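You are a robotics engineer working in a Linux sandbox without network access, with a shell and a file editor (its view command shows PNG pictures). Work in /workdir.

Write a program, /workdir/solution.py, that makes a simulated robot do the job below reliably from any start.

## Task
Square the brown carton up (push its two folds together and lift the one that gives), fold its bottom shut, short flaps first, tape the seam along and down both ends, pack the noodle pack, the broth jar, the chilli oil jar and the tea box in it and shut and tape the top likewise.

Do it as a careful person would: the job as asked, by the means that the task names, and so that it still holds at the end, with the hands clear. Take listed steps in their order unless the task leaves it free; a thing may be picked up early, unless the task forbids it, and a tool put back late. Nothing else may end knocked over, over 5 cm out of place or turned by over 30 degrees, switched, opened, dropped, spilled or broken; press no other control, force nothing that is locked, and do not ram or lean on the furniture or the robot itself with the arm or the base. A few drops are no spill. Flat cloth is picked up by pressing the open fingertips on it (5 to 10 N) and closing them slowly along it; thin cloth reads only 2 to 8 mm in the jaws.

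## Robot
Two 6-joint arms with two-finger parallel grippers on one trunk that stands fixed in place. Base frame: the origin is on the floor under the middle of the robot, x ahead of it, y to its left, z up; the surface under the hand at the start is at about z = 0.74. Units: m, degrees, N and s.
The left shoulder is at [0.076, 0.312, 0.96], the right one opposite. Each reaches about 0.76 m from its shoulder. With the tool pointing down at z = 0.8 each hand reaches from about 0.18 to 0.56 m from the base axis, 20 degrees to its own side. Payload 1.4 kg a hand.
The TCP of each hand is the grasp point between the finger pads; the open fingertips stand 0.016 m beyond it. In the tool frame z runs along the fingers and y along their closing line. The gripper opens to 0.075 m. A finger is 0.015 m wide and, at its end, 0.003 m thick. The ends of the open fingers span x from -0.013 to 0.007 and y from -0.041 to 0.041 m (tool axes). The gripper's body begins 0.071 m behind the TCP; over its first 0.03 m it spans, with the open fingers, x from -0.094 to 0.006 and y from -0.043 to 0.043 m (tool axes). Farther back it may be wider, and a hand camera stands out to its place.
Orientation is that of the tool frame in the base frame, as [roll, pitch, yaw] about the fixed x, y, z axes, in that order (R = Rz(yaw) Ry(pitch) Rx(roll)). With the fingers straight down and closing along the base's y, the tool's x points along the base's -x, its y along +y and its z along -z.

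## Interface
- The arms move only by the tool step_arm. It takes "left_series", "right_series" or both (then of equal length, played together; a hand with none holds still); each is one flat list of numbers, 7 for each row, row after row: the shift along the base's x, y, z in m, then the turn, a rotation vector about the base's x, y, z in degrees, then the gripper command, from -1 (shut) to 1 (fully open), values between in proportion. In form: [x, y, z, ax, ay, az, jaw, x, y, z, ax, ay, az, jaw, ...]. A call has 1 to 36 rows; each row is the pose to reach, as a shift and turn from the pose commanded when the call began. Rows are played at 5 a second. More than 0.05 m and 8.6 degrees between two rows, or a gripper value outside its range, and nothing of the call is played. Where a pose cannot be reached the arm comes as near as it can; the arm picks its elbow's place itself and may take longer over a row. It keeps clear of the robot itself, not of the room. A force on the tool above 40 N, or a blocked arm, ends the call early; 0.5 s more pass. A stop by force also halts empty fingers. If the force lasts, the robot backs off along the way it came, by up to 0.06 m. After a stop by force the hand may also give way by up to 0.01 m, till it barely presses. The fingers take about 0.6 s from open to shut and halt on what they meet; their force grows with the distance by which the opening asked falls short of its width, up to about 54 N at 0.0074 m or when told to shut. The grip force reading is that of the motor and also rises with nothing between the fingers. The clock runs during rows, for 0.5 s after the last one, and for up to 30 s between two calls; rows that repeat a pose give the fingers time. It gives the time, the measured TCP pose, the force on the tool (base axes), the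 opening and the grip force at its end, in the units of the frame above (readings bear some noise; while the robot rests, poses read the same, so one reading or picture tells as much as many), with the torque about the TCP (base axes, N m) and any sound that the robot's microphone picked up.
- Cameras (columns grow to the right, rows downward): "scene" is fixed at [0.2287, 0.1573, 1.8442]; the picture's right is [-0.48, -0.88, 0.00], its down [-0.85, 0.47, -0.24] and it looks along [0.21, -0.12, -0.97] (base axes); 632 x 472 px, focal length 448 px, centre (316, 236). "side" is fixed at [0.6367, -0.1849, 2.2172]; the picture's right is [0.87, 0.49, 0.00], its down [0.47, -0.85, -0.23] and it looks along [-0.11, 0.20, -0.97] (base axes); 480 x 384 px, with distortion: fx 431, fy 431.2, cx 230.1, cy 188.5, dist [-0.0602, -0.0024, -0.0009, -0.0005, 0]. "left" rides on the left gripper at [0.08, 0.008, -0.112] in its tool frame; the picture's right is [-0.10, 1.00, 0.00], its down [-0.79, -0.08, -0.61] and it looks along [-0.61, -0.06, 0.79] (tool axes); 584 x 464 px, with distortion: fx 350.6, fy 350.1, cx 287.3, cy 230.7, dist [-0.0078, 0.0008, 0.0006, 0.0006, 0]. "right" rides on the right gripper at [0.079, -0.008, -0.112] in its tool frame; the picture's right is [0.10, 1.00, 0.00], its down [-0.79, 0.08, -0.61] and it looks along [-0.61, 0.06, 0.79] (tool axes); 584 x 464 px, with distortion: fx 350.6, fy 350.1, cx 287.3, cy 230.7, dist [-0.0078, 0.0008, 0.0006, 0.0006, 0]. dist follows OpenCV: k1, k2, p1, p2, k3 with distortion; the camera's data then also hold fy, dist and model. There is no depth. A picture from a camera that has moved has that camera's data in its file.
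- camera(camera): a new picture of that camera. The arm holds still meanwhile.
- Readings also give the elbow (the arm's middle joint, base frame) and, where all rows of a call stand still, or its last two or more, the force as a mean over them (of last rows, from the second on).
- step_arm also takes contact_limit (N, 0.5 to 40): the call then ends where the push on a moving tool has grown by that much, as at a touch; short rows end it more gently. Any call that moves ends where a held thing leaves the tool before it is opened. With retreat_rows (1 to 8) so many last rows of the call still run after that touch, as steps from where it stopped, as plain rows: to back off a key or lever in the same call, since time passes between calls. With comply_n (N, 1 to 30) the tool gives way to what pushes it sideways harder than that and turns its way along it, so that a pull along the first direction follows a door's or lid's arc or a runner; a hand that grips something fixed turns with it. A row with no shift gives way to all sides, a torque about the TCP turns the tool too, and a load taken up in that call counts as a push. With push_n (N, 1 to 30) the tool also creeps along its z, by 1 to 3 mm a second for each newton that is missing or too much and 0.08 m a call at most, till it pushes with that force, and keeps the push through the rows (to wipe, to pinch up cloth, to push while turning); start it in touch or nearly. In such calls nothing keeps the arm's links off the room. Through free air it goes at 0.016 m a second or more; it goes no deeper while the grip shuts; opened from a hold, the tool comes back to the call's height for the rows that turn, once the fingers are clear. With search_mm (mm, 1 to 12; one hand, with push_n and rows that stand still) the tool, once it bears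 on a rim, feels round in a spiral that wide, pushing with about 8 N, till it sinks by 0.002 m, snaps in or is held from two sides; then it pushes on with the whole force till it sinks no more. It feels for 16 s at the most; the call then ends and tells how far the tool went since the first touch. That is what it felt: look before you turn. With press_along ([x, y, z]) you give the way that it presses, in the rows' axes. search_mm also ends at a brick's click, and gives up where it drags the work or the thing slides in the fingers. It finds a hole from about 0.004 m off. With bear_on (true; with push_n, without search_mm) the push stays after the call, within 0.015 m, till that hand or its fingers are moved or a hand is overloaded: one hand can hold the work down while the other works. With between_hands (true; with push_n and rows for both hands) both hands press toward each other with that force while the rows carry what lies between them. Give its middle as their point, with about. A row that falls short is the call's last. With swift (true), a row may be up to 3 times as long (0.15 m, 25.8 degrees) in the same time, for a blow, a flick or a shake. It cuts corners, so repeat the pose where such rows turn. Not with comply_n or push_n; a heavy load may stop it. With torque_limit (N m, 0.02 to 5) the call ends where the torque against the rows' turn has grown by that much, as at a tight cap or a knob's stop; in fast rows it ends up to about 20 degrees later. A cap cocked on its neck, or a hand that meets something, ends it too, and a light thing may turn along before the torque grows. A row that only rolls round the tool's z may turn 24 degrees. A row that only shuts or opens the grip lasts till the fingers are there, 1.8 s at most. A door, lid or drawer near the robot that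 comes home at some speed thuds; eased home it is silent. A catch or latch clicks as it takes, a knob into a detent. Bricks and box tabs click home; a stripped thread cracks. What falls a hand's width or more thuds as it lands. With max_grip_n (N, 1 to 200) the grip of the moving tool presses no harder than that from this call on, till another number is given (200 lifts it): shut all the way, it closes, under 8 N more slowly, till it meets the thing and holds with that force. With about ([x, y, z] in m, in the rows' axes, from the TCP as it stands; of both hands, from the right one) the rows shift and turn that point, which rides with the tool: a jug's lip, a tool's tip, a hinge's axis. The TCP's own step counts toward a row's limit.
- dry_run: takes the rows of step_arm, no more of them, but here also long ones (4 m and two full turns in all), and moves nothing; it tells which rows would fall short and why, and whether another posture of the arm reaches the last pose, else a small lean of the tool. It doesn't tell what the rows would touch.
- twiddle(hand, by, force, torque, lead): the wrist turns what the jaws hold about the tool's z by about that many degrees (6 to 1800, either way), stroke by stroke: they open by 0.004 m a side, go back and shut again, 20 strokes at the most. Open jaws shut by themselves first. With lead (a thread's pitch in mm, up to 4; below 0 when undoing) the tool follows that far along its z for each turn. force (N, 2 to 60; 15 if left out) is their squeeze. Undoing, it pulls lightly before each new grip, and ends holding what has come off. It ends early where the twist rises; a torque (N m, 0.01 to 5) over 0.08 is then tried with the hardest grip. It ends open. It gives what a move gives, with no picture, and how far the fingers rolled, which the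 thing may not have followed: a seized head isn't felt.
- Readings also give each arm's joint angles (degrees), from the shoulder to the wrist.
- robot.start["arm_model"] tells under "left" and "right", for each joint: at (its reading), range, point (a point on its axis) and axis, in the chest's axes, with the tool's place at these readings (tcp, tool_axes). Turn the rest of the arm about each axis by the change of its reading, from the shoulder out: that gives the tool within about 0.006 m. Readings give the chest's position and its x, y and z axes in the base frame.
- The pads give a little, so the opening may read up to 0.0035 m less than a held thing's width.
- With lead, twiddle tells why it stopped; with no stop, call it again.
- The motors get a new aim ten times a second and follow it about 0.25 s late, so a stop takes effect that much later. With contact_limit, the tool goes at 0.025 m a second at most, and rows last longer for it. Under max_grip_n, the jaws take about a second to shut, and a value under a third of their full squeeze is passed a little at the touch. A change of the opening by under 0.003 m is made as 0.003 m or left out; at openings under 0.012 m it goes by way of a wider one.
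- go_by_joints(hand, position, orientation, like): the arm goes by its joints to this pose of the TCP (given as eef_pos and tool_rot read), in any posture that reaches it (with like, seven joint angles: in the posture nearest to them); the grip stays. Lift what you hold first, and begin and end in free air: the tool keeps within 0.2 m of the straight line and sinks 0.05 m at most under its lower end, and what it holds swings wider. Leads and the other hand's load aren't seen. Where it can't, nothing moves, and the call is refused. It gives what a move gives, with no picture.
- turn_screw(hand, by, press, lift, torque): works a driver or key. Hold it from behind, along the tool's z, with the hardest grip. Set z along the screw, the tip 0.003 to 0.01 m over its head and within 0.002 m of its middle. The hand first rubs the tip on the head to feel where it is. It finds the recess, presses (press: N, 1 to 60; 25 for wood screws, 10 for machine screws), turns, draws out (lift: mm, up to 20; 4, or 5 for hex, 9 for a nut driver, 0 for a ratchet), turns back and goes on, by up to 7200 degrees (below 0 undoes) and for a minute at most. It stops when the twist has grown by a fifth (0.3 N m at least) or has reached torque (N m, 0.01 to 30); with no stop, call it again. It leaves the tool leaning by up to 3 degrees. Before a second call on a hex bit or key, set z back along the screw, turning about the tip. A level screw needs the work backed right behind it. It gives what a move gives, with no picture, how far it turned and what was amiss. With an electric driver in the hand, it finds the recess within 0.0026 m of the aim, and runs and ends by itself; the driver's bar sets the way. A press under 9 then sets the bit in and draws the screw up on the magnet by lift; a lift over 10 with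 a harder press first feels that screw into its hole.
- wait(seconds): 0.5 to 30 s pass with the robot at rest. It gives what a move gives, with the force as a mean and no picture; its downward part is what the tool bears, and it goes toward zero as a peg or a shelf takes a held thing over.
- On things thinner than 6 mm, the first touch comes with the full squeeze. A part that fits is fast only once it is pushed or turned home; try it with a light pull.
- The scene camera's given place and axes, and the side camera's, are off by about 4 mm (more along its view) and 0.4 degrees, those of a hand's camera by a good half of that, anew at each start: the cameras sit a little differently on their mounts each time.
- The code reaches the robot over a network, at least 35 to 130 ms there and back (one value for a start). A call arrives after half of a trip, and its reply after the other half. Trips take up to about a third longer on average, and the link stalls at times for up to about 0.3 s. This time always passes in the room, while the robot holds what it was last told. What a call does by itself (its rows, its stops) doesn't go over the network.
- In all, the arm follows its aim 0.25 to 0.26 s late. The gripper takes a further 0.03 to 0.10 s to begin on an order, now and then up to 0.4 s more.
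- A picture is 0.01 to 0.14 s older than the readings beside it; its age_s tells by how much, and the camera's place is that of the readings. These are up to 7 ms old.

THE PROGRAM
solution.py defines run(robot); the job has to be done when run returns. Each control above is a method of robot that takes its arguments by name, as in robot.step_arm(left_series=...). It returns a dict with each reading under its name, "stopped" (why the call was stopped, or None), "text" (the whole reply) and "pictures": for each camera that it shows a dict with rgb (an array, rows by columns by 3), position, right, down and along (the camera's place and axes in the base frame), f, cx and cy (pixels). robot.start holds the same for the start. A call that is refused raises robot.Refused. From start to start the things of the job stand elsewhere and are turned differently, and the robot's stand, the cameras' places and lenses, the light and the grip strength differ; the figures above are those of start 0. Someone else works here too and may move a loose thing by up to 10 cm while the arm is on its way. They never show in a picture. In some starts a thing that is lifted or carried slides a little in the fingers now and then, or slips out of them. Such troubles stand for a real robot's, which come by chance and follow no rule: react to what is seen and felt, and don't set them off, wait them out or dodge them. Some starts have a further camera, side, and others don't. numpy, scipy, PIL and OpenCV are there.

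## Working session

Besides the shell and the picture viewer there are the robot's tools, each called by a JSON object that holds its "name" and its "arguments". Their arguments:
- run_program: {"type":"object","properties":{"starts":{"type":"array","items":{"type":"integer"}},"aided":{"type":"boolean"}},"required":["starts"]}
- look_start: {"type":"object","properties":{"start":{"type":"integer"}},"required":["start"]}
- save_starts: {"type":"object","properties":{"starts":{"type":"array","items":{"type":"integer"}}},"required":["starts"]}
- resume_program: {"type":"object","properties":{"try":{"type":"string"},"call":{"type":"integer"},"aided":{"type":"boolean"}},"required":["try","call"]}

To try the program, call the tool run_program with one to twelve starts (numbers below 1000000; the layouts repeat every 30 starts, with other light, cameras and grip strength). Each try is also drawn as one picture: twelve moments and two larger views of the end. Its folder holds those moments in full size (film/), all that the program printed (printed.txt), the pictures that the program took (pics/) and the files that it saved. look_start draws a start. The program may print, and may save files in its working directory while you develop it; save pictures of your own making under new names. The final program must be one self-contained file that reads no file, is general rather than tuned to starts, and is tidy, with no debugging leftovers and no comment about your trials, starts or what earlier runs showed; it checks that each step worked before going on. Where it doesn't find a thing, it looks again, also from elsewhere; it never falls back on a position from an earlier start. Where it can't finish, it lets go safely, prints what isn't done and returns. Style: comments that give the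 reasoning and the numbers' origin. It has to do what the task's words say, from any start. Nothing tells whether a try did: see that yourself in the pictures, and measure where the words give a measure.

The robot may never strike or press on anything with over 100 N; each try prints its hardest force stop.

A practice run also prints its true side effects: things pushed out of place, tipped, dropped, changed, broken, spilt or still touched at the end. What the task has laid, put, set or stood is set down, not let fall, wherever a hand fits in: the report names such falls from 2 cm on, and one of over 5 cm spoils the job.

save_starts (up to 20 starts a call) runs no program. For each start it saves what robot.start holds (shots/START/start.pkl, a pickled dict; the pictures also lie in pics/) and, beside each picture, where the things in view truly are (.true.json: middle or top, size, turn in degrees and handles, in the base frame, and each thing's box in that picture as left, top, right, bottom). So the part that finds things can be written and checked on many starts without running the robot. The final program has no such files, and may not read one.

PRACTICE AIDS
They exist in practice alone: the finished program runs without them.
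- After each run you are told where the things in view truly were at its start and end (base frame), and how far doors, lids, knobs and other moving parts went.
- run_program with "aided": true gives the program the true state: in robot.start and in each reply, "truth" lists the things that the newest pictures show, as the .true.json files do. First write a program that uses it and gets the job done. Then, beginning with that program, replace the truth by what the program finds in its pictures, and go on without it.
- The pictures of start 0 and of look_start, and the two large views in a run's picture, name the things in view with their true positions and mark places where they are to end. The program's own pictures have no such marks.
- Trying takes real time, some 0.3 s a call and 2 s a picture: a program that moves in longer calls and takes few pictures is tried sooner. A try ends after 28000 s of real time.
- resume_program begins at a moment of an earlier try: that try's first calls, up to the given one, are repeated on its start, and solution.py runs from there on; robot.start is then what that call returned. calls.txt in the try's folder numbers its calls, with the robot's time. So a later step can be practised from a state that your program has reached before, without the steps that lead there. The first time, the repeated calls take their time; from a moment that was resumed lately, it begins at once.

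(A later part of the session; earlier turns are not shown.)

{"name": "run_program", "arguments": {"starts": [205,208,211,172,173,174,175,176,177,178,179,180], "aided": true}}

```text
start 205: the program ran to its end; ended at 1154 s after 627 calls; force stops 0; side effects: kit carton front top is still touched; picture: runs/097_start205/film.png
truly, at the start (base frame, m): noodle pack middle [0.607, 0.41, 0.761], turned -171.0 degrees; brown carton inside top [0.514, 0.191, 0.813], turned -152.0 degrees; broth jar middle [0.579, -0.122, 0.773], turned -8.0 degrees; chilli oil jar middle [0.659, -0.085, 0.769], turned 111.0 degrees; tea box middle [0.407, 0.381, 0.77], turned -34.0 degrees; brown carton back bottom flap middle [0.371, 0.161, 0.751], turned to 0.0 degrees (shut 90.0, open 0.0); brown carton right bottom flap middle [0.338, 0.139, 0.744], turned to -0.0 degrees (shut 90.0, open 0.0); brown carton front bottom flap middle [0.494, 0.228, 0.742], turned to 0.0 degrees (shut 90.0, open 0.0); brown carton back wall middle [0.41, 0.09, 0.751], turned to 178.0 degrees (shut 90.0, open 0.0); brown carton right wall middle [0.375, 0.071, 0.744], turned to 2.0 degrees (shut 90.0, open 0.0); brown carton left bottom flap middle [0.531, 0.244, 0.748], turned to 0.0 degrees (shut 90.0, open 0.0); brown carton left wall middle [0.568, 0.176, 0.748], turned to 2.0 degrees (shut 90.0, open 0.0); brown carton back top flap middle [0.449, 0.018, 0.751], turned to 0.0 degrees (shut 90.0, open 0.0); brown carton right top flap middle [0.412, 0.003, 0.744], turned to -0.0 degrees (shut 90.0, open 0.0); red tape gun middle [0.6, -0.364, 0.769], turned 29.0 degrees; brown carton front top flap middle [0.572, 0.085, 0.742], turned to 0.0 degrees (shut 90.0, open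 0.0)
truly, at the end (base frame, m): brown carton middle [0.363, 0.072, 0.787], turned 4.0 degrees; noodle pack middle [0.351, 0.022, 0.767], turned -176.0 degrees; brown carton inside top [0.369, 0.0, 0.748], turned 4.0 degrees; broth jar middle [0.455, 0.006, 0.78], turned 67.0 degrees; chilli oil jar middle [0.397, -0.033, 0.774], turned 108.0 degrees; tea box middle [0.33, -0.041, 0.777], turned 3.0 degrees; brown carton front top flap middle [0.364, 0.06, 0.867], turned to 20.0 degrees (shut 90.0, open 0.0); brown carton left top flap middle [0.295, -0.004, 0.832], turned to 85.6 degrees (shut 90.0, open 0.0); brown carton left wall middle [0.259, -0.008, 0.787], turned to 88.3 degrees (shut 90.0, open 0.0); brown carton back top flap middle [0.378, -0.07, 0.869], turned to 1.3 degrees (shut 90.0, open 0.0); brown carton left bottom flap middle [0.295, -0.004, 0.745], turned to 89.7 degrees (shut 90.0, open 0.0); brown carton front bottom flap middle [0.366, 0.036, 0.742], turned to 90.0 degrees (shut 90.0, open 0.0); brown carton back bottom flap middle [0.375, -0.036, 0.742], turned to 90.0 degrees (shut 90.0, open 0.0); brown carton back wall middle [0.378, -0.071, 0.787], turned to 91.7 degrees (shut 90.0, open 0.0); brown carton right top flap middle [0.448, 0.005, 0.837], turned to 76.7 degrees (shut 90.0, open 0.0); brown carton right bottom flap middle [0.447, 0.005, 0.745], turned to 89.7 degrees (shut 90.0, open 0.0)
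truly, parts that move: brown carton back bottom flap turns from 90 (shut) to 0 (open) degrees: 0 at the start, -17 to 90.9 on the way, 90 at the end; brown carton right bottom flap turns from 90 (shut) to 0 (open) degrees: -0 at the start, -0 to 161.7 on the way, 89.7 at the end; brown carton front bottom flap turns from 90 (shut) to 0 (open) degrees: 0 at the start, -0.5 to 90.6 on the way, 90 at the end; brown carton back wall turns from 90 (shut) to 0 (open) degrees: 178 at the start, 45 to 178 on the way, 91.7 at the end; brown carton right wall turns from 90 (shut) to 0 (open) degrees: 2 at the start, 2 to 91.6 on the way, 87.3 at the end; brown carton left bottom flap turns from 90 (shut) to 0 (open) degrees: 0 at the start, 0 to 162.4 on the way, 89.7 at the end; brown carton left wall turns from 90 (shut) to 0 (open) degrees: 2 at the start, 2 to 135 on the way, 88.3 at the end; brown carton back top flap turns from 90 (shut) to 0 (open) degrees: 0 at the start, -0.3 to 8.5 on the way, 1.3 at the end
survey:45 clear:90 square:135 stood:143 shorts:171 longs:218 taped:303 upright:377 packed:560 tshorts:577 t=1154 cpu=71
(627) Stuck('the right arm does not reach [0.333 0.024 0.872]') fold_longs:2464 push_near:2393 go:410 sample:347 _joints:2871 joints:315
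slack 281r:-90 627l:-90 627r:-51

start 208: the program ran to its end; ended at 1342 s after 755 calls; force stops 0; side effects: none; picture: runs/097_start208/film.png
truly, at the start (base frame, m): noodle pack middle [0.497, 0.446, 0.761], turned 63.0 degrees; brown carton inside top [0.484, 0.146, 0.813], turned 165.0 degrees; broth jar middle [0.688, -0.145, 0.773], turned -163.0 degrees; chilli oil jar middle [0.721, -0.06, 0.769], turned 75.0 degrees; tea box middle [0.615, 0.413, 0.77], turned -171.0 degrees; red tape gun middle [0.529, -0.328, 0.769], turned 28.0 degrees; brown carton right bottom flap middle [0.321, 0.23, 0.744], turned to -0.0 degrees (shut 90.0, open 0.0); brown carton back bottom flap middle [0.361, 0.223, 0.751], turned to 0.0 degrees (shut 90.0, open 0.0); brown carton back wall middle [0.339, 0.145, 0.751], turned to 178.0 degrees (shut 90.0, open 0.0)
truly, at the end (base frame, m): brown carton middle [0.522, 0.027, 0.787], turned -32.0 degrees; red tape gun middle [0.54, -0.321, 0.769], turned 29.0 degrees; brown carton back wall middle [0.451, -0.098, 0.787], turned to 92.6 degrees (shut 90.0, open 0.0); brown carton back top flap middle [0.47, -0.068, 0.833], turned to 90.3 degrees (shut 90.0, open 0.0); brown carton right top flap middle [0.55, -0.077, 0.829], turned to 90.0 degrees (shut 90.0, open 0.0)
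truly, parts that move: brown carton right bottom flap turns from 90 (shut) to 0 (open) degrees: -0 at the start, -0 to 162.6 on the way, 89.7 at the end; brown carton back bottom flap turns from 90 (shut) to 0 (open) degrees: 0 at the start, -18.8 to 90.9 on the way, 90 at the end; brown carton back wall turns from 90 (shut) to 0 (open) degrees: 178 at the start, 45 to 178 on the way, 92.6 at the end; brown carton front bottom flap turns from 90 (shut) to 0 (open) degrees: 0 at the start, 0 to 90.6 on the way, 90 at the end; brown carton left bottom flap turns from 90 (shut) to 0 (open) degrees: 0 at the start, 0 to 163.2 on the way, 89.7 at the end; brown carton back top flap turns from 90 (shut) to 0 (open) degrees: 0 at the start, -0.6 to 90.3 on the way, 90.3 at the end; brown carton left wall turns from 90 (shut) to 0 (open) degrees: 2 at the start, 2 to 135 on the way, 87.4 at the end; brown carton front top flap turns from 90 (shut) to 0 (open) degrees: 0 at the start, -1.3 to 90.4 on the way, 90.3 at the end
survey:46 clear:81 square:137 stood:146 shorts:181 longs:234 taped:311 upright:362 packed:568 tshorts:585 tlongs:638 ttaped:710 back:753 t=1338 cpu=67
slack 183l:0

start 211: the program ran to its end; ended at 1354 s after 722 calls; force stops 0; side effects: none; picture: runs/097_start211/film.png
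truly, at the start (base frame, m): brown carton middle [0.444, 0.194, 0.742], turned 22.0 degrees; noodle pack middle [0.727, 0.392, 0.761], turned 137.0 degrees; brown carton inside top [0.459, 0.157, 0.813], turned 22.0 degrees; broth jar middle [0.602, -0.006, 0.773], turned -91.0 degrees; chilli oil jar middle [0.483, -0.045, 0.769], turned -54.0 degrees; tea box middle [0.422, 0.391, 0.77], turned 138.0 degrees; brown carton left top flap middle [0.378, 0.25, 0.748], turned to 0.0 degrees (shut 90.0, open 0.0); brown carton front top flap middle [0.413, 0.269, 0.742], turned to 0.0 degrees (shut 90.0, open 0.0); red tape gun middle [0.438, -0.26, 0.769], turned 15.0 degrees; brown carton left wall middle [0.407, 0.179, 0.748], turned to 2.0 degrees (shut 90.0, open 0.0); brown carton back top flap middle [0.543, 0.322, 0.751], turned to 0.0 degrees (shut 90.0, open 0.0); brown carton back wall middle [0.574, 0.246, 0.751], turned to 178.0 degrees (shut 90.0, open 0.0); brown carton left bottom flap middle [0.436, 0.107, 0.748], turned to 0.0 degrees (shut 90.0, open 0.0); brown carton front bottom flap middle [0.475, 0.118, 0.742], turned to 0.0 degrees (shut 90.0, open 0.0); brown carton back bottom flap middle [0.604, 0.171, 0.751], turned to 0.0 degrees (shut 90.0, open 0.0); brown carton right bottom flap middle [0.64, 0.19, 0.744], turned to -0.0 degrees (shut 90.0, open 0.0)
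truly, at the end (base frame, m): brown carton middle [0.517, 0.03, 0.787], turned -30.0 degrees; red tape gun middle [0.443, -0.255, 0.769], turned 16.0 degrees; brown carton back wall middle [0.44, -0.091, 0.787], turned to 87.6 degrees (shut 90.0, open 0.0); brown carton back top flap middle [0.458, -0.06, 0.833], turned to 90.3 degrees (shut 90.0, open 0.0); brown carton left wall middle [0.382, 0.026, 0.787], turned to 92.4 degrees (shut 90.0, open 0.0); brown carton left top flap middle [0.412, 0.007, 0.829], turned to 90.0 degrees (shut 90.0, open 0.0)
truly, parts that move: brown carton left top flap turns from 90 (shut) to 0 (open) degrees: 0 at the start, 0 to 106.6 on the way, 90 at the end; brown carton front top flap turns from 90 (shut) to 0 (open) degrees: 0 at the start, -0.9 to 90.3 on the way, 90.3 at the end; brown carton left wall turns from 90 (shut) to 0 (open) degrees: 2 at the start, 2 to 135 on the way, 92.4 at the end; brown carton back top flap turns from 90 (shut) to 0 (open) degrees: 0 at the start, -0.5 to 90.3 on the way, 90.3 at the end; brown carton back wall turns from 90 (shut) to 0 (open) degrees: 178 at the start, 45 to 178 on the way, 87.6 at the end; brown carton left bottom flap turns from 90 (shut) to 0 (open) degrees: 0 at the start, 0 to 162.8 on the way, 89.7 at the end; brown carton front bottom flap turns from 90 (shut) to 0 (open) degrees: 0 at the start, 0 to 90.6 on the way, 90 at the end; brown carton back bottom flap turns from 90 (shut) to 0 (open) degrees: 0 at the start, -16 to 90.9 on the way, 90 at the end
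survey:47 clear:98 square:153 stood:161 shorts:190 longs:239 taped:317 upright:375 packed:547 tshorts:562 tlongs:610 ttaped:701 back:720 t=1349 cpu=73
slack 393l:-2

start 172: the program ran to its end; ended at 1535 s after 797 calls; force stops 0; side effects: none; picture: runs/097_start172/film.png
truly, at the start (base frame, m): noodle pack middle [0.42, 0.3, 0.761], turned -169.0 degrees; brown carton inside top [0.432, 0.058, 0.813], turned 147.0 degrees; broth jar middle [0.491, -0.178, 0.773], turned -169.0 degrees; chilli oil jar middle [0.578, -0.185, 0.769], turned 158.0 degrees; tea box middle [0.461, 0.21, 0.77], turned 11.0 degrees; brown carton back bottom flap middle [0.338, 0.17, 0.751], turned to 0.0 degrees (shut 90.0, open 0.0); brown carton back wall middle [0.293, 0.102, 0.751], turned to 178.0 degrees (shut 90.0, open 0.0); brown carton back top flap middle [0.249, 0.034, 0.751], turned to 0.0 degrees (shut 90.0, open 0.0); brown carton front bottom flap middle [0.455, 0.093, 0.742], turned to 0.0 degrees (shut 90.0, open 0.0); brown carton left bottom flap middle [0.486, 0.068, 0.748], turned to 0.0 degrees (shut 90.0, open 0.0); brown carton left wall middle [0.444, 0.003, 0.748], turned to 2.0 degrees (shut 90.0, open 0.0); brown carton front top flap middle [0.366, -0.043, 0.742], turned to 0.0 degrees (shut 90.0, open 0.0); red tape gun middle [0.502, -0.318, 0.769], turned -10.0 degrees; brown carton left top flap middle [0.401, -0.061, 0.748], turned to 0.0 degrees (shut 90.0, open 0.0)
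truly, at the end (base frame, m): brown carton middle [0.515, 0.025, 0.787], turned -31.0 degrees; red tape gun middle [0.517, -0.32, 0.769], turned -10.0 degrees; brown carton back wall middle [0.436, -0.095, 0.787], turned to 87.5 degrees (shut 90.0, open 0.0); brown carton back top flap middle [0.454, -0.064, 0.833], turned to 90.3 degrees (shut 90.0, open 0.0); brown carton right top flap middle [0.542, -0.073, 0.829], turned to 90.0 degrees (shut 90.0, open 0.0)
truly, parts that move: brown carton back bottom flap turns from 90 (shut) to 0 (open) degrees: 0 at the start, -16.7 to 90.7 on the way, 90 at the end; brown carton back wall turns from 90 (shut) to 0 (open) degrees: 178 at the start, 45 to 178 on the way, 87.5 at the end; brown carton back top flap turns from 90 (shut) to 0 (open) degrees: 0 at the start, -1.2 to 90.3 on the way, 90.3 at the end; brown carton front bottom flap turns from 90 (shut) to 0 (open) degrees: 0 at the start, 0 to 90.6 on the way, 90 at the end; brown carton left bottom flap turns from 90 (shut) to 0 (open) degrees: 0 at the start, 0 to 162.5 on the way, 89.9 at the end; brown carton left wall turns from 90 (shut) to 0 (open) degrees: 2 at the start, 2 to 135 on the way, 92.5 at the end; brown carton front top flap turns from 90 (shut) to 0 (open) degrees: 0 at the start, -0.1 to 90.4 on the way, 90.3 at the end; brown carton left top flap turns from 90 (shut) to 0 (open) degrees: 0 at the start, 0 to 105.9 on the way, 90 at the end
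survey:44 clear:114 square:169 stood:177 shorts:205 longs:264 taped:380 upright:465 packed:626 tshorts:642 tlongs:693 ttaped:771 back:795 t=1531 cpu=85
slack 0l:2 207l:2

start 173: the program ran to its end; ended at 1370 s after 715 calls; force stops 0; side effects: none; picture: runs/097_start173/film.png
truly, at the start (base frame, m): brown carton middle [0.434, 0.07, 0.742], turned -87.0 degrees; noodle pack middle [0.495, 0.293, 0.761], turned 142.0 degrees; brown carton inside top [0.394, 0.068, 0.813], turned -87.0 degrees; broth jar middle [0.526, -0.237, 0.773], turned 173.0 degrees; chilli oil jar middle [0.43, -0.215, 0.769], turned 142.0 degrees; tea box middle [0.633, 0.274, 0.77], turned 160.0 degrees; brown carton left bottom flap middle [0.354, 0.106, 0.748], turned to 0.0 degrees (shut 90.0, open 0.0); brown carton left wall middle [0.432, 0.11, 0.748], turned to 2.0 degrees (shut 90.0, open 0.0); brown carton front bottom flap middle [0.353, 0.065, 0.742], turned to 0.0 degrees (shut 90.0, open 0.0); brown carton left top flap middle [0.509, 0.114, 0.748], turned to 0.0 degrees (shut 90.0, open 0.0); brown carton front top flap middle [0.515, 0.074, 0.742], turned to 0.0 degrees (shut 90.0, open 0.0); red tape gun middle [0.545, -0.396, 0.769], turned 1.0 degrees; brown carton back bottom flap middle [0.36, -0.074, 0.751], turned to 0.0 degrees (shut 90.0, open 0.0); brown carton back wall middle [0.441, -0.07, 0.751], turned to 178.0 degrees (shut 90.0, open 0.0); brown carton back top flap middle [0.522, -0.066, 0.751], turned to 0.0 degrees (shut 90.0, open 0.0); brown carton right bottom flap middle [0.366, -0.114, 0.744], turned to -0.0 degrees (shut 90.0, open 0.0)
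truly, at the end (base frame, m): brown carton middle [0.52, 0.023, 0.787], turned -32.0 degrees; red tape gun middle [0.546, -0.394, 0.769], turned 3.0 degrees; brown carton back wall middle [0.449, -0.102, 0.787], turned to 92.7 degrees (shut 90.0, open 0.0); brown carton back top flap middle [0.468, -0.072, 0.833], turned to 90.3 degrees (shut 90.0, open 0.0); brown carton right top flap middle [0.548, -0.081, 0.829], turned to 90.0 degrees (shut 90.0, open 0.0); brown carton left wall middle [0.39, 0.02, 0.787], turned to 87.3 degrees (shut 90.0, open 0.0); brown carton left top flap middle [0.421, 0.003, 0.829], turned to 90.0 degrees (shut 90.0, open 0.0)
truly, parts that move: brown carton left bottom flap turns from 90 (shut) to 0 (open) degrees: 0 at the start, 0 to 163 on the way, 89.7 at the end; brown carton left wall turns from 90 (shut) to 0 (open) degrees: 2 at the start, 2 to 135 on the way, 87.3 at the end; brown carton front bottom flap turns from 90 (shut) to 0 (open) degrees: 0 at the start, 0 to 90.6 on the way, 90 at the end; brown carton left top flap turns from 90 (shut) to 0 (open) degrees: 0 at the start, 0 to 105.8 on the way, 90 at the end; brown carton front top flap turns from 90 (shut) to 0 (open) degrees: 0 at the start, -0.6 to 90.3 on the way, 90.3 at the end; brown carton back bottom flap turns from 90 (shut) to 0 (open) degrees: 0 at the start, -14.7 to 90.6 on the way, 90 at the end; brown carton back wall turns from 90 (shut) to 0 (open) degrees: 178 at the start, 45 to 178 on the way, 92.7 at the end; brown carton back top flap turns from 90 (shut) to 0 (open) degrees: 0 at the start, -3 to 90.3 on the way, 90.3 at the end
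survey:47 clear:97 square:120 stood:128 shorts:159 longs:246 taped:315 upright:376 packed:556 tshorts:571 tlongs:621 ttaped:694 back:713 t=1366 cpu=76

start 174: the program ran to its end; ended at 1332 s after 685 calls; force stops 0; side effects: none; picture: runs/097_start174/film.png
truly, at the start (base frame, m): noodle pack middle [0.442, 0.2, 0.761], turned -12.0 degrees; brown carton inside top [0.498, 0.017, 0.813], turned 176.0 degrees; broth jar middle [0.397, -0.344, 0.773], turned -15.0 degrees; chilli oil jar middle [0.498, -0.303, 0.769], turned -105.0 degrees; tea box middle [0.601, 0.164, 0.77], turned -54.0 degrees; brown carton back top flap middle [0.351, -0.095, 0.751], turned to 0.0 degrees (shut 90.0, open 0.0); brown carton right top flap middle [0.311, -0.089, 0.744], turned to -0.0 degrees (shut 90.0, open 0.0); brown carton back wall middle [0.356, -0.014, 0.751], turned to 178.0 degrees (shut 90.0, open 0.0); brown carton front top flap middle [0.491, -0.104, 0.742], turned to 0.0 degrees (shut 90.0, open 0.0); brown carton right bottom flap middle [0.321, 0.066, 0.744], turned to -0.0 degrees (shut 90.0, open 0.0); brown carton back bottom flap middle [0.361, 0.067, 0.751], turned to 0.0 degrees (shut 90.0, open 0.0); brown carton left top flap middle [0.531, -0.102, 0.748], turned to 0.0 degrees (shut 90.0, open 0.0); brown carton left wall middle [0.536, -0.025, 0.748], turned to 2.0 degrees (shut 90.0, open 0.0); brown carton front bottom flap middle [0.501, 0.058, 0.742], turned to 0.0 degrees (shut 90.0, open 0.0); brown carton left bottom flap middle [0.54, 0.052, 0.748], turned to 0.0 degrees (shut 90.0, open 0.0)
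truly, at the end (base frame, m): brown carton middle [0.512, 0.026, 0.787], turned -32.0 degrees; red tape gun middle [0.461, -0.514, 0.769], turned 17.0 degrees; brown carton back wall middle [0.442, -0.1, 0.787], turned to 92.7 degrees (shut 90.0, open 0.0); brown carton back top flap middle [0.461, -0.069, 0.833], turned to 90.3 degrees (shut 90.0, open 0.0); brown carton right top flap middle [0.541, -0.078, 0.829], turned to 90.0 degrees (shut 90.0, open 0.0)
truly, parts that move: brown carton back top flap turns from 90 (shut) to 0 (open) degrees: 0 at the start, -0.4 to 90.3 on the way, 90.3 at the end; brown carton right top flap turns from 90 (shut) to 0 (open) degrees: -0 at the start, -0 to 103.9 on the way, 90 at the end; brown carton back wall turns from 90 (shut) to 0 (open) degrees: 178 at the start, 45 to 178 on the way, 92.7 at the end; brown carton front top flap turns from 90 (shut) to 0 (open) degrees: 0 at the start, -0.6 to 90.4 on the way, 90.3 at the end; brown carton right bottom flap turns from 90 (shut) to 0 (open) degrees: -0 at the start, -0 to 162.6 on the way, 89.7 at the end; brown carton back bottom flap turns from 90 (shut) to 0 (open) degrees: 0 at the start, -16.8 to 90.9 on the way, 90 at the end; brown carton left top flap turns from 90 (shut) to 0 (open) degrees: 0 at the start, 0 to 105.9 on the way, 90 at the end; brown carton left wall turns from 90 (shut) to 0 (open) degrees: 2 at the start, 2 to 135 on the way, 87.3 at the end
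survey:52 clear:90 square:134 stood:141 shorts:173 longs:219 taped:297 upright:367 packed:513 tshorts:531 tlongs:579 ttaped:662 back:683 t=1328 cpu=75
slack 175l:-1

start 175: the program ran to its end; ended at 1212 s after 642 calls; force stops 0; side effects: none; picture: runs/097_start175/film.png
truly, at the start (base frame, m): noodle pack middle [0.607, 0.41, 0.761], turned -171.0 degrees; brown carton inside top [0.514, 0.191, 0.813], turned -152.0 degrees; broth jar middle [0.579, -0.122, 0.773], turned -8.0 degrees; chilli oil jar middle [0.659, -0.085, 0.769], turned 111.0 degrees; tea box middle [0.407, 0.381, 0.77], turned -34.0 degrees; brown carton back bottom flap middle [0.371, 0.161, 0.751], turned to 0.0 degrees (shut 90.0, open 0.0); brown carton back wall middle [0.41, 0.09, 0.751], turned to 178.0 degrees (shut 90.0, open 0.0); brown carton front bottom flap middle [0.494, 0.228, 0.742], turned to 0.0 degrees (shut 90.0, open 0.0); brown carton left bottom flap middle [0.531, 0.244, 0.748], turned to 0.0 degrees (shut 90.0, open 0.0); brown carton back top flap middle [0.449, 0.018, 0.751], turned to 0.0 degrees (shut 90.0, open 0.0); brown carton left wall middle [0.568, 0.176, 0.748], turned to 2.0 degrees (shut 90.0, open 0.0); red tape gun middle [0.6, -0.364, 0.769], turned 29.0 degrees; brown carton front top flap middle [0.572, 0.085, 0.742], turned to 0.0 degrees (shut 90.0, open 0.0); brown carton left top flap middle [0.605, 0.108, 0.748], turned to 0.0 degrees (shut 90.0, open 0.0)
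truly, at the end (base frame, m): brown carton middle [0.516, 0.024, 0.787], turned -31.0 degrees; brown carton back wall middle [0.438, -0.097, 0.787], turned to 87.5 degrees (shut 90.0, open 0.0); brown carton back top flap middle [0.456, -0.066, 0.833], turned to 90.3 degrees (shut 90.0, open 0.0); red tape gun middle [0.601, -0.355, 0.769], turned 30.0 degrees; brown carton left wall middle [0.381, 0.02, 0.787], turned to 92.5 degrees (shut 90.0, open 0.0)
truly, parts that move: brown carton back bottom flap turns from 90 (shut) to 0 (open) degrees: 0 at the start, -14.8 to 90.9 on the way, 90 at the end; brown carton back wall turns from 90 (shut) to 0 (open) degrees: 178 at the start, 45 to 178 on the way, 87.5 at the end; brown carton front bottom flap turns from 90 (shut) to 0 (open) degrees: 0 at the start, -0.1 to 90.6 on the way, 90 at the end; brown carton left bottom flap turns from 90 (shut) to 0 (open) degrees: 0 at the start, 0 to 162.7 on the way, 89.8 at the end; brown carton back top flap turns from 90 (shut) to 0 (open) degrees: 0 at the start, -0.4 to 90.3 on the way, 90.3 at the end; brown carton left wall turns from 90 (shut) to 0 (open) degrees: 2 at the start, 2 to 135 on the way, 92.5 at the end; brown carton front top flap turns from 90 (shut) to 0 (open) degrees: 0 at the start, -0.4 to 90.4 on the way, 90.3 at the end; brown carton left top flap turns from 90 (shut) to 0 (open) degrees: 0 at the start, 0 to 105.9 on the way, 90 at the end
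survey:45 clear:86 square:126 stood:134 shorts:162 longs:206 taped:276 upright:341 packed:471 tshorts:486 tlongs:537 ttaped:612 back:640 t=1208 cpu=56

start 176: the program ran to its end; ended at 1261 s after 662 calls; force stops 1, the hardest at 40 N; side effects: none; picture: runs/097_start176/film.png
truly, at the start (base frame, m): brown carton middle [0.513, 0.089, 0.742], turned -101.0 degrees; noodle pack middle [0.298, 0.135, 0.761], turned 180.0 degrees; brown carton inside top [0.474, 0.097, 0.813], turned -101.0 degrees; broth jar middle [0.579, -0.252, 0.773], turned -99.0 degrees; chilli oil jar middle [0.675, -0.073, 0.769], turned 12.0 degrees; tea box middle [0.539, 0.291, 0.77], turned 117.0 degrees; brown carton left bottom flap middle [0.445, 0.144, 0.748], turned to 0.0 degrees (shut 90.0, open 0.0); brown carton front bottom flap middle [0.433, 0.105, 0.742], turned to 0.0 degrees (shut 90.0, open 0.0); brown carton back bottom flap middle [0.406, -0.032, 0.751], turned to 0.0 degrees (shut 90.0, open 0.0); brown carton left wall middle [0.521, 0.128, 0.748], turned to 2.0 degrees (shut 90.0, open 0.0); brown carton right bottom flap middle [0.402, -0.072, 0.744], turned to -0.0 degrees (shut 90.0, open 0.0); brown carton back wall middle [0.485, -0.048, 0.751], turned to 178.0 degrees (shut 90.0, open 0.0); red tape gun middle [0.573, -0.375, 0.769], turned 5.0 degrees; brown carton left top flap middle [0.597, 0.113, 0.748], turned to 0.0 degrees (shut 90.0, open 0.0); brown carton right wall middle [0.477, -0.088, 0.744], turned to 2.0 degrees (shut 90.0, open 0.0); brown carton front top flap middle [0.593, 0.073, 0.742], turned to 0.0 degrees (shut 90.0, open 0.0)
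truly, at the end (base frame, m): brown carton middle [0.518, 0.023, 0.787], turned -29.0 degrees; red tape gun middle [0.578, -0.367, 0.769], turned 7.0 degrees; brown carton back wall middle [0.444, -0.1, 0.787], turned to 87.8 degrees (shut 90.0, open 0.0); brown carton back top flap middle [0.461, -0.069, 0.833], turned to 90.3 degrees (shut 90.0, open 0.0)
truly, parts that move: brown carton left bottom flap turns from 90 (shut) to 0 (open) degrees: 0 at the start, 0 to 163.3 on the way, 89.7 at the end; brown carton front bottom flap turns from 90 (shut) to 0 (open) degrees: 0 at the start, -0.1 to 90.6 on the way, 90 at the end; brown carton back bottom flap turns from 90 (shut) to 0 (open) degrees: 0 at the start, -15.7 to 91 on the way, 90 at the end; brown carton left wall turns from 90 (shut) to 0 (open) degrees: 2 at the start, 2 to 135 on the way, 92.2 at the end; brown carton right bottom flap turns from 90 (shut) to 0 (open) degrees: -0 at the start, -0 to 163.8 on the way, 89.7 at the end; brown carton back wall turns from 90 (shut) to 0 (open) degrees: 178 at the start, 45 to 178 on the way, 87.8 at the end; brown carton left top flap turns from 90 (shut) to 0 (open) degrees: 0 at the start, 0 to 106.6 on the way, 90 at the end; brown carton right wall turns from 90 (shut) to 0 (open) degrees: 2 at the start, 2 to 92.7 on the way, 92.2 at the end
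  (649) STOP stopped in row 6 (right hand): the force on the tool passed its limit at 40 N (the readings are from after the
survey:47 clear:113 square:142 stood:150 shorts:179 longs:222 taped:286 upright:344 packed:501 tshorts:517 tlongs:570 ttaped:636 back:660 t=1256 cpu=64

start 177: the program ran to its end; ended at 1225 s after 650 calls; force stops 0; side effects: none; picture: runs/097_start177/film.png
truly, at the start (base frame, m): brown carton middle [0.508, 0.064, 0.742], turned -73.0 degrees; noodle pack middle [0.597, 0.342, 0.761], turned 18.0 degrees; brown carton inside top [0.47, 0.052, 0.813], turned -73.0 degrees; broth jar middle [0.367, -0.214, 0.773], turned -167.0 degrees; chilli oil jar middle [0.756, -0.258, 0.769], turned -105.0 degrees; tea box middle [0.431, 0.233, 0.77], turned 24.0 degrees; brown carton back bottom flap middle [0.471, -0.094, 0.751], turned to 0.0 degrees (shut 90.0, open 0.0); brown carton front bottom flap middle [0.43, 0.04, 0.742], turned to 0.0 degrees (shut 90.0, open 0.0); brown carton left bottom flap middle [0.422, 0.08, 0.748], turned to 0.0 degrees (shut 90.0, open 0.0); brown carton right bottom flap middle [0.487, -0.131, 0.744], turned to -0.0 degrees (shut 90.0, open 0.0); brown carton back wall middle [0.549, -0.07, 0.751], turned to 178.0 degrees (shut 90.0, open 0.0); brown carton left wall middle [0.496, 0.102, 0.748], turned to 2.0 degrees (shut 90.0, open 0.0); brown carton back top flap middle [0.627, -0.046, 0.751], turned to 0.0 degrees (shut 90.0, open 0.0); brown carton front top flap middle [0.586, 0.088, 0.742], turned to 0.0 degrees (shut 90.0, open 0.0); brown carton left top flap middle [0.57, 0.125, 0.748], turned to 0.0 degrees (shut 90.0, open 0.0)
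truly, at the end (base frame, m): brown carton middle [0.525, 0.026, 0.787], turned -31.0 degrees; brown carton back wall middle [0.447, -0.094, 0.787], turned to 87.6 degrees (shut 90.0, open 0.0); brown carton back top flap middle [0.465, -0.063, 0.833], turned to 90.3 degrees (shut 90.0, open 0.0)
truly, parts that move: brown carton back bottom flap turns from 90 (shut) to 0 (open) degrees: 0 at the start, -15 to 90.9 on the way, 90 at the end; brown carton front bottom flap turns from 90 (shut) to 0 (open) degrees: 0 at the start, 0 to 90.6 on the way, 90 at the end; brown carton left bottom flap turns from 90 (shut) to 0 (open) degrees: 0 at the start, 0 to 163 on the way, 89.8 at the end; brown carton right bottom flap turns from 90 (shut) to 0 (open) degrees: -0 at the start, -0.1 to 162.8 on the way, 89.7 at the end; brown carton back wall turns from 90 (shut) to 0 (open) degrees: 178 at the start, 45 to 178 on the way, 87.6 at the end; brown carton left wall turns from 90 (shut) to 0 (open) degrees: 2 at the start, 2 to 135 on the way, 92.4 at the end; brown carton back top flap turns from 90 (shut) to 0 (open) degrees: 0 at the start, -1 to 90.3 on the way, 90.3 at the end; brown carton front top flap turns from 90 (shut) to 0 (open) degrees: 0 at the start, -0.1 to 90.4 on the way, 90.3 at the end
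survey:49 clear:88 square:120 stood:128 shorts:156 longs:206 taped:274 upright:340 packed:478 tshorts:494 tlongs:549 ttaped:628 back:648 t=1221 cpu=63
slack 158l:2

start 178: the program ran to its end; ended at 1370 s after 738 calls; force stops 0; side effects: none; picture: runs/097_start178/film.png
truly, at the start (base frame, m): noodle pack middle [0.497, 0.446, 0.761], turned 63.0 degrees; brown carton inside top [0.484, 0.146, 0.813], turned 165.0 degrees; broth jar middle [0.688, -0.145, 0.773], turned -163.0 degrees; chilli oil jar middle [0.721, -0.06, 0.769], turned 75.0 degrees; tea box middle [0.615, 0.414, 0.77], turned -171.0 degrees; red tape gun middle [0.529, -0.328, 0.769], turned 28.0 degrees; brown carton right bottom flap middle [0.321, 0.23, 0.744], turned to -0.0 degrees (shut 90.0, open 0.0); brown carton back bottom flap middle [0.361, 0.223, 0.751], turned to 0.0 degrees (shut 90.0, open 0.0); brown carton back wall middle [0.339, 0.145, 0.751], turned to 178.0 degrees (shut 90.0, open 0.0)
truly, at the end (base frame, m): brown carton middle [0.517, 0.023, 0.787], turned -30.0 degrees; red tape gun middle [0.542, -0.316, 0.769], turned 30.0 degrees; brown carton back wall middle [0.44, -0.098, 0.787], turned to 87.4 degrees (shut 90.0, open 0.0); brown carton back top flap middle [0.458, -0.067, 0.833], turned to 90.3 degrees (shut 90.0, open 0.0); brown carton right top flap middle [0.546, -0.074, 0.829], turned to 90.0 degrees (shut 90.0, open 0.0); brown carton left top flap middle [0.412, 0.0, 0.829], turned to 90.0 degrees (shut 90.0, open 0.0)
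truly, parts that move: brown carton right bottom flap turns from 90 (shut) to 0 (open) degrees: -0 at the start, -0 to 162.5 on the way, 89.7 at the end; brown carton back bottom flap turns from 90 (shut) to 0 (open) degrees: 0 at the start, -16 to 90.9 on the way, 90 at the end; brown carton back wall turns from 90 (shut) to 0 (open) degrees: 178 at the start, 45 to 178 on the way, 87.4 at the end; brown carton front bottom flap turns from 90 (shut) to 0 (open) degrees: 0 at the start, 0 to 90.6 on the way, 90 at the end; brown carton left bottom flap turns from 90 (shut) to 0 (open) degrees: 0 at the start, 0 to 162 on the way, 89.9 at the end; brown carton back top flap turns from 90 (shut) to 0 (open) degrees: 0 at the start, -0.6 to 90.3 on the way, 90.3 at the end; brown carton left wall turns from 90 (shut) to 0 (open) degrees: 2 at the start, 2 to 135 on the way, 92.6 at the end; brown carton front top flap turns from 90 (shut) to 0 (open) degrees: 0 at the start, -0.5 to 90.4 on the way, 90.3 at the end
survey:50 clear:83 square:140 stood:148 shorts:178 longs:242 taped:309 upright:380 packed:576 tshorts:592 tlongs:645 ttaped:720 back:736 t=1366 cpu=71

start 179: the program ran to its end; ended at 1230 s after 660 calls; force stops 0; side effects: none; picture: runs/097_start179/film.png
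truly, at the start (base frame, m): brown carton middle [0.448, 0.18, 0.742], turned -100.0 degrees; noodle pack middle [0.396, 0.482, 0.761], turned 91.0 degrees; brown carton inside top [0.409, 0.187, 0.813], turned -100.0 degrees; broth jar middle [0.554, -0.112, 0.773], turned -133.0 degrees; chilli oil jar middle [0.678, -0.159, 0.769], turned -139.0 degrees; tea box middle [0.578, 0.423, 0.77], turned -141.0 degrees; red tape gun middle [0.472, -0.356, 0.769], turned 17.0 degrees; brown carton left bottom flap middle [0.378, 0.233, 0.748], turned to 0.0 degrees (shut 90.0, open 0.0); brown carton front bottom flap middle [0.368, 0.194, 0.742], turned to 0.0 degrees (shut 90.0, open 0.0); brown carton left wall middle [0.455, 0.22, 0.748], turned to 2.0 degrees (shut 90.0, open 0.0); brown carton left top flap middle [0.531, 0.207, 0.748], turned to 0.0 degrees (shut 90.0, open 0.0); brown carton back bottom flap middle [0.344, 0.056, 0.751], turned to 0.0 degrees (shut 90.0, open 0.0); brown carton front top flap middle [0.528, 0.167, 0.742], turned to 0.0 degrees (shut 90.0, open 0.0); brown carton back wall middle [0.424, 0.042, 0.751], turned to 178.0 degrees (shut 90.0, open 0.0); brown carton right bottom flap middle [0.341, 0.016, 0.744], turned to -0.0 degrees (shut 90.0, open 0.0); brown carton right wall middle [0.417, 0.003, 0.744], turned to 2.0 degrees (shut 90.0, open 0.0)
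truly, at the end (base frame, m): brown carton middle [0.524, 0.021, 0.787], turned -30.0 degrees; red tape gun middle [0.47, -0.355, 0.769], turned 17.0 degrees; brown carton back wall middle [0.447, -0.1, 0.787], turned to 87.9 degrees (shut 90.0, open 0.0); brown carton back top flap middle [0.465, -0.069, 0.833], turned to 90.3 degrees (shut 90.0, open 0.0); brown carton right top flap middle [0.552, -0.076, 0.829], turned to 90.0 degrees (shut 90.0, open 0.0)
truly, parts that move: brown carton left bottom flap turns from 90 (shut) to 0 (open) degrees: 0 at the start, 0 to 163.2 on the way, 89.8 at the end; brown carton front bottom flap turns from 90 (shut) to 0 (open) degrees: 0 at the start, 0 to 90.6 on the way, 90 at the end; brown carton left wall turns from 90 (shut) to 0 (open) degrees: 2 at the start, 2 to 135 on the way, 92.1 at the end; brown carton left top flap turns from 90 (shut) to 0 (open) degrees: 0 at the start, 0 to 105.7 on the way, 90 at the end; brown carton back bottom flap turns from 90 (shut) to 0 (open) degrees: 0 at the start, -15.3 to 90.9 on the way, 90 at the end; brown carton front top flap turns from 90 (shut) to 0 (open) degrees: 0 at the start, 0 to 90.4 on the way, 90.3 at the end; brown carton back wall turns from 90 (shut) to 0 (open) degrees: 178 at the start, 45 to 178 on the way, 87.9 at the end; brown carton right bottom flap turns from 90 (shut) to 0 (open) degrees: -0 at the start, -0.1 to 163.7 on the way, 89.7 at the end
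survey:51 clear:91 square:124 stood:132 shorts:161 longs:205 taped:270 upright:332 packed:506 tshorts:522 tlongs:572 ttaped:641 back:658 t=1226 cpu=66
slack 0l:2 284r:2

start 180: the program ran to its end; ended at 1276 s after 647 calls; force stops 0; side effects: none; picture: runs/097_start180/film.png
truly, at the start (base frame, m): brown carton middle [0.494, 0.032, 0.742], turned -79.0 degrees; noodle pack middle [0.526, 0.315, 0.761], turned 98.0 degrees; brown carton inside top [0.455, 0.024, 0.813], turned -79.0 degrees; broth jar middle [0.611, -0.252, 0.773], turned -84.0 degrees; chilli oil jar middle [0.682, -0.185, 0.769], turned -12.0 degrees; tea box middle [0.739, 0.296, 0.77], turned -172.0 degrees; brown carton left bottom flap middle [0.41, 0.056, 0.748], turned to 0.0 degrees (shut 90.0, open 0.0); brown carton front bottom flap middle [0.414, 0.016, 0.742], turned to 0.0 degrees (shut 90.0, open 0.0); brown carton left wall middle [0.486, 0.071, 0.748], turned to 2.0 degrees (shut 90.0, open 0.0); brown carton back bottom flap middle [0.441, -0.121, 0.751], turned to 0.0 degrees (shut 90.0, open 0.0); brown carton left top flap middle [0.562, 0.086, 0.748], turned to 0.0 degrees (shut 90.0, open 0.0); brown carton back wall middle [0.521, -0.105, 0.751], turned to 178.0 degrees (shut 90.0, open 0.0); brown carton front top flap middle [0.574, 0.048, 0.742], turned to 0.0 degrees (shut 90.0, open 0.0); brown carton back top flap middle [0.601, -0.09, 0.751], turned to 0.0 degrees (shut 90.0, open 0.0)
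truly, at the end (base frame, m): brown carton middle [0.525, 0.019, 0.787], turned -32.0 degrees; brown carton back wall middle [0.443, -0.1, 0.787], turned to 87.6 degrees (shut 90.0, open 0.0); brown carton back top flap middle [0.462, -0.07, 0.833], turned to 90.3 degrees (shut 90.0, open 0.0); red tape gun middle [0.59, -0.434, 0.769], turned -8.0 degrees; brown carton right top flap middle [0.549, -0.08, 0.829], turned to 90.0 degrees (shut 90.0, open 0.0)
truly, parts that move: brown carton left bottom flap turns from 90 (shut) to 0 (open) degrees: 0 at the start, 0 to 163 on the way, 89.7 at the end; brown carton front bottom flap turns from 90 (shut) to 0 (open) degrees: 0 at the start, 0 to 90.6 on the way, 90 at the end; brown carton left wall turns from 90 (shut) to 0 (open) degrees: 2 at the start, 2 to 135 on the way, 92.4 at the end; brown carton back bottom flap turns from 90 (shut) to 0 (open) degrees: 0 at the start, -15.4 to 90.9 on the way, 90 at the end; brown carton left top flap turns from 90 (shut) to 0 (open) degrees: 0 at the start, 0 to 106.6 on the way, 90 at the end; brown carton back wall turns from 90 (shut) to 0 (open) degrees: 178 at the start, 45 to 178 on the way, 87.6 at the end; brown carton front top flap turns from 90 (shut) to 0 (open) degrees: 0 at the start, -0.1 to 90.3 on the way, 90.3 at the end; brown carton back top flap turns from 90 (shut) to 0 (open) degrees: 0 at the start, -1.5 to 90.3 on the way, 90.3 at the end
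survey:48 clear:75 square:105 stood:113 shorts:141 longs:199 taped:264 upright:331 packed:480 tshorts:496 tlongs:551 ttaped:628 back:645 t=1271 cpu=61
slack 452l:-1
```

```bash
cd /workdir && awk '/== tshorts/{f=1} f' runs/097_start205/notes.txt | cut -c1-220 | head -150
```

```text
== tshorts call 577 t=1062 cpu=66
(579) upright [353, -1, -92, 90, 90, 90, 90, 90, 4, 62, -1, 60] shear 87 in [0.351, 0.001, 0.748] -92.0 fb=90 lb=90 lt=63 rb=90 rt=62 sup 0.93 n322 d[0.7 0.9 0.2 0. ]
(590) upright [362, 6, -62, 90, 90, 90, 90, 90, 4, 62, -1, 60] shear 87 in [0.358, 0.004, 0.748] -63.0 fb=90 lb=90 lt=63 rb=90 rt=62 sup 0.71 n250 d[0.9 1.1 0.2 0. ]
(595) heel |r [ 0.357 -0.046  0.822] e[-4 -3 -7] F[ 0.4  0.5 -1. ]
(595) upright [362, 6, -62, 90, 90, 90, 90, 90, 4, 62, -1, 60] shear 87 in [0.358, 0.004, 0.748] -63.0 bb=90 fb=90 lb=90 lt=63 rt=96
(596) bar |r [ 0.336 -0.007  0.814] e[-3 -5 -7] F[  0.3   0.4 -16.5]
(596) upright [362, 6, -62, 90, 90, 90, 90, 90, 4, 62, -1, 60] shear 87 in [0.355, 0.006, 0.748] -61.0 bb=90 fb=90 lb=90 lt=98 rb=90 rt=105
[-3.7 -2.9 -0.8] [-4.6  2.  -2. ] [  3.5   2.2 -16.4] [-1.3 -5.3 -7.2]  87 in [0.355, 0.006, 0.748] -61.0 bb=90 fb=90 ft=9 lb=90 lt=99 rb=90 rt=105
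[-4.  -4.3 -2.5] [5.  3.4 1.2] [  3.6   2.2 -16.4] [-1.3 -5.3 -7.3]  87 in [0.355, 0.006, 0.748] -61.0 bb=90 fb=90 ft=13 lb=90 lt=99 rb=90 rt=105
[-5.1 -5.4 -3.9] [5.7 0.6 2.1] [  3.7   2.3 -16.3] [-1.2 -5.3 -7.4]  87 in [0.355, 0.006, 0.748] -61.0 bb=90 fb=90 ft=16 lb=90 lt=99 rb=90 rt=105
[-6.  -3.6 -3.8] [ 1.8 -5.5  0.2] [  3.8   2.3 -16.4] [-1.2 -5.4 -7.3]  87 in [0.355, 0.006, 0.748] -61.0 bb=90 fb=90 ft=28 lb=90 lt=99 rb=90 rt=105
[-5.4 -1.7 -4.6] [ 0.1 -4.3  2. ] [  3.9   2.3 -16.3] [-1.3 -5.2 -7.5]  87 in [0.355, 0.006, 0.748] -61.0 bb=90 fb=90 ft=40 lb=90 lt=99 rb=90 rt=105
[-5.1  0.6 -5. ] [ 3.1 -4.9  2.4] [  3.9   2.3 -16.3] [-1.1 -5.2 -7.5]  87 in [0.355, 0.006, 0.748] -61.0 bb=90 fb=90 ft=42 lb=90 lt=99 rb=90 rt=105
14:4.7/4,-16 18:6.1/4,-16 22:8.0/4,-16 34:7.9/4,-16 45:7.2/4,-16 47:6.5/5,-16
(604) far 47 |l [0.381 0.043 0.872] e[ 3 -5  2] F[-5.1  0.6 -5. ] |r [ 0.338 -0.007  0.814] e[-1 -5 -7] F[  3.9   2.3 -16.3]
(604) upright [362, 6, -62, 90, 90, 90, 90, 90, 4, 62, -1, 60] shear 87 in [0.355, 0.006, 0.748] -61.0 bb=90 fb=90 ft=42 lb=90 lt=99 rb=90 rt=105
(605) hop |l [0.373 0.05  0.864] e[-8  7 -8] F[-2.2 -1.  -1.9] |r [ 0.363 -0.079  0.833] e[-1 -7  4] F[ -0.2   3.2 -17.8]
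(605) upright [362, 6, -62, 90, 90, 90, 90, 90, 4, 62, -1, 60] shear 87 in [0.343, -0.014, 0.748] -52.0 bb=90 fb=90 ft=22 lt=88 rb=90 rt=88
[-4.1 -1.8 -4.5] [-9.1  9.  -8.1] [  1.4   4.1 -17.8] [-0.1 -6.6  3.9]  87 in [0.341, -0.015, 0.748] -51.0 bb=90 fb=90 ft=26 lt=88 rb=90 rt=88
[-1.2 -3.3 -5.6] [-6.4 10.7 -8.6] [  2.3   4.9 -17.8] [ 1.5 -7.   3.8]  87 in [0.332, -0.016, 0.748] -47.0 bb=90 ft=19 lb=90 lt=88 rb=90 rt=88
70:5.8/3,-18 93:5.4/4,-18
(609) far 93 |l [0.347 0.074 0.835] e[-6 10 -3] F[  0.2  -8.1 -12. ] |r [ 0.366 -0.079  0.833] e[ 2 -7  4] F[  2.3   4.9 -17.7]
(609) upright [362, 6, -62, 90, 90, 90, 90, 90, 4, 62, -1, 60] shear 87 in [0.332, -0.016, 0.748] -47.0 bb=90 ft=19 lb=90 lt=88 rb=90 rt=88
glimpse (616) upright [353, -2, -35, 90, 90, 90, 90, 90, 90, 90, -1, 90] shear 88 in [0.353, -0.004, 0.748] -36.0 bb=90 bt=4 fb=90 ft=17 lb=90 lt=86 rb=90 rt=74
[-5.8  1.8  5.4] [31.7 -7.8 10.8]  88 in [0.381, 0.015, 0.748] 1.0 bb=90 bt=6 fb=90 ft=18 lb=90 lt=85 rb=90 rt=76
[-5.7  5.4  6.4] [ -7.9 -22.8 -23.1]  88 in [0.381, 0.015, 0.748] 1.0 bb=90 bt=5 fb=90 ft=19 lb=90 lt=85 rb=90 rt=76
22:-3.7 21:-1.2
glimpse (627) upright [370, 2, 5, 90, 90, 90, 90, 90, 90, 90, -1, 90] shear 88 in [0.369, 0.0, 0.748] 4.0 bb=90 fb=90 ft=20 lb=90 lt=86 rb=90 rt=77
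```

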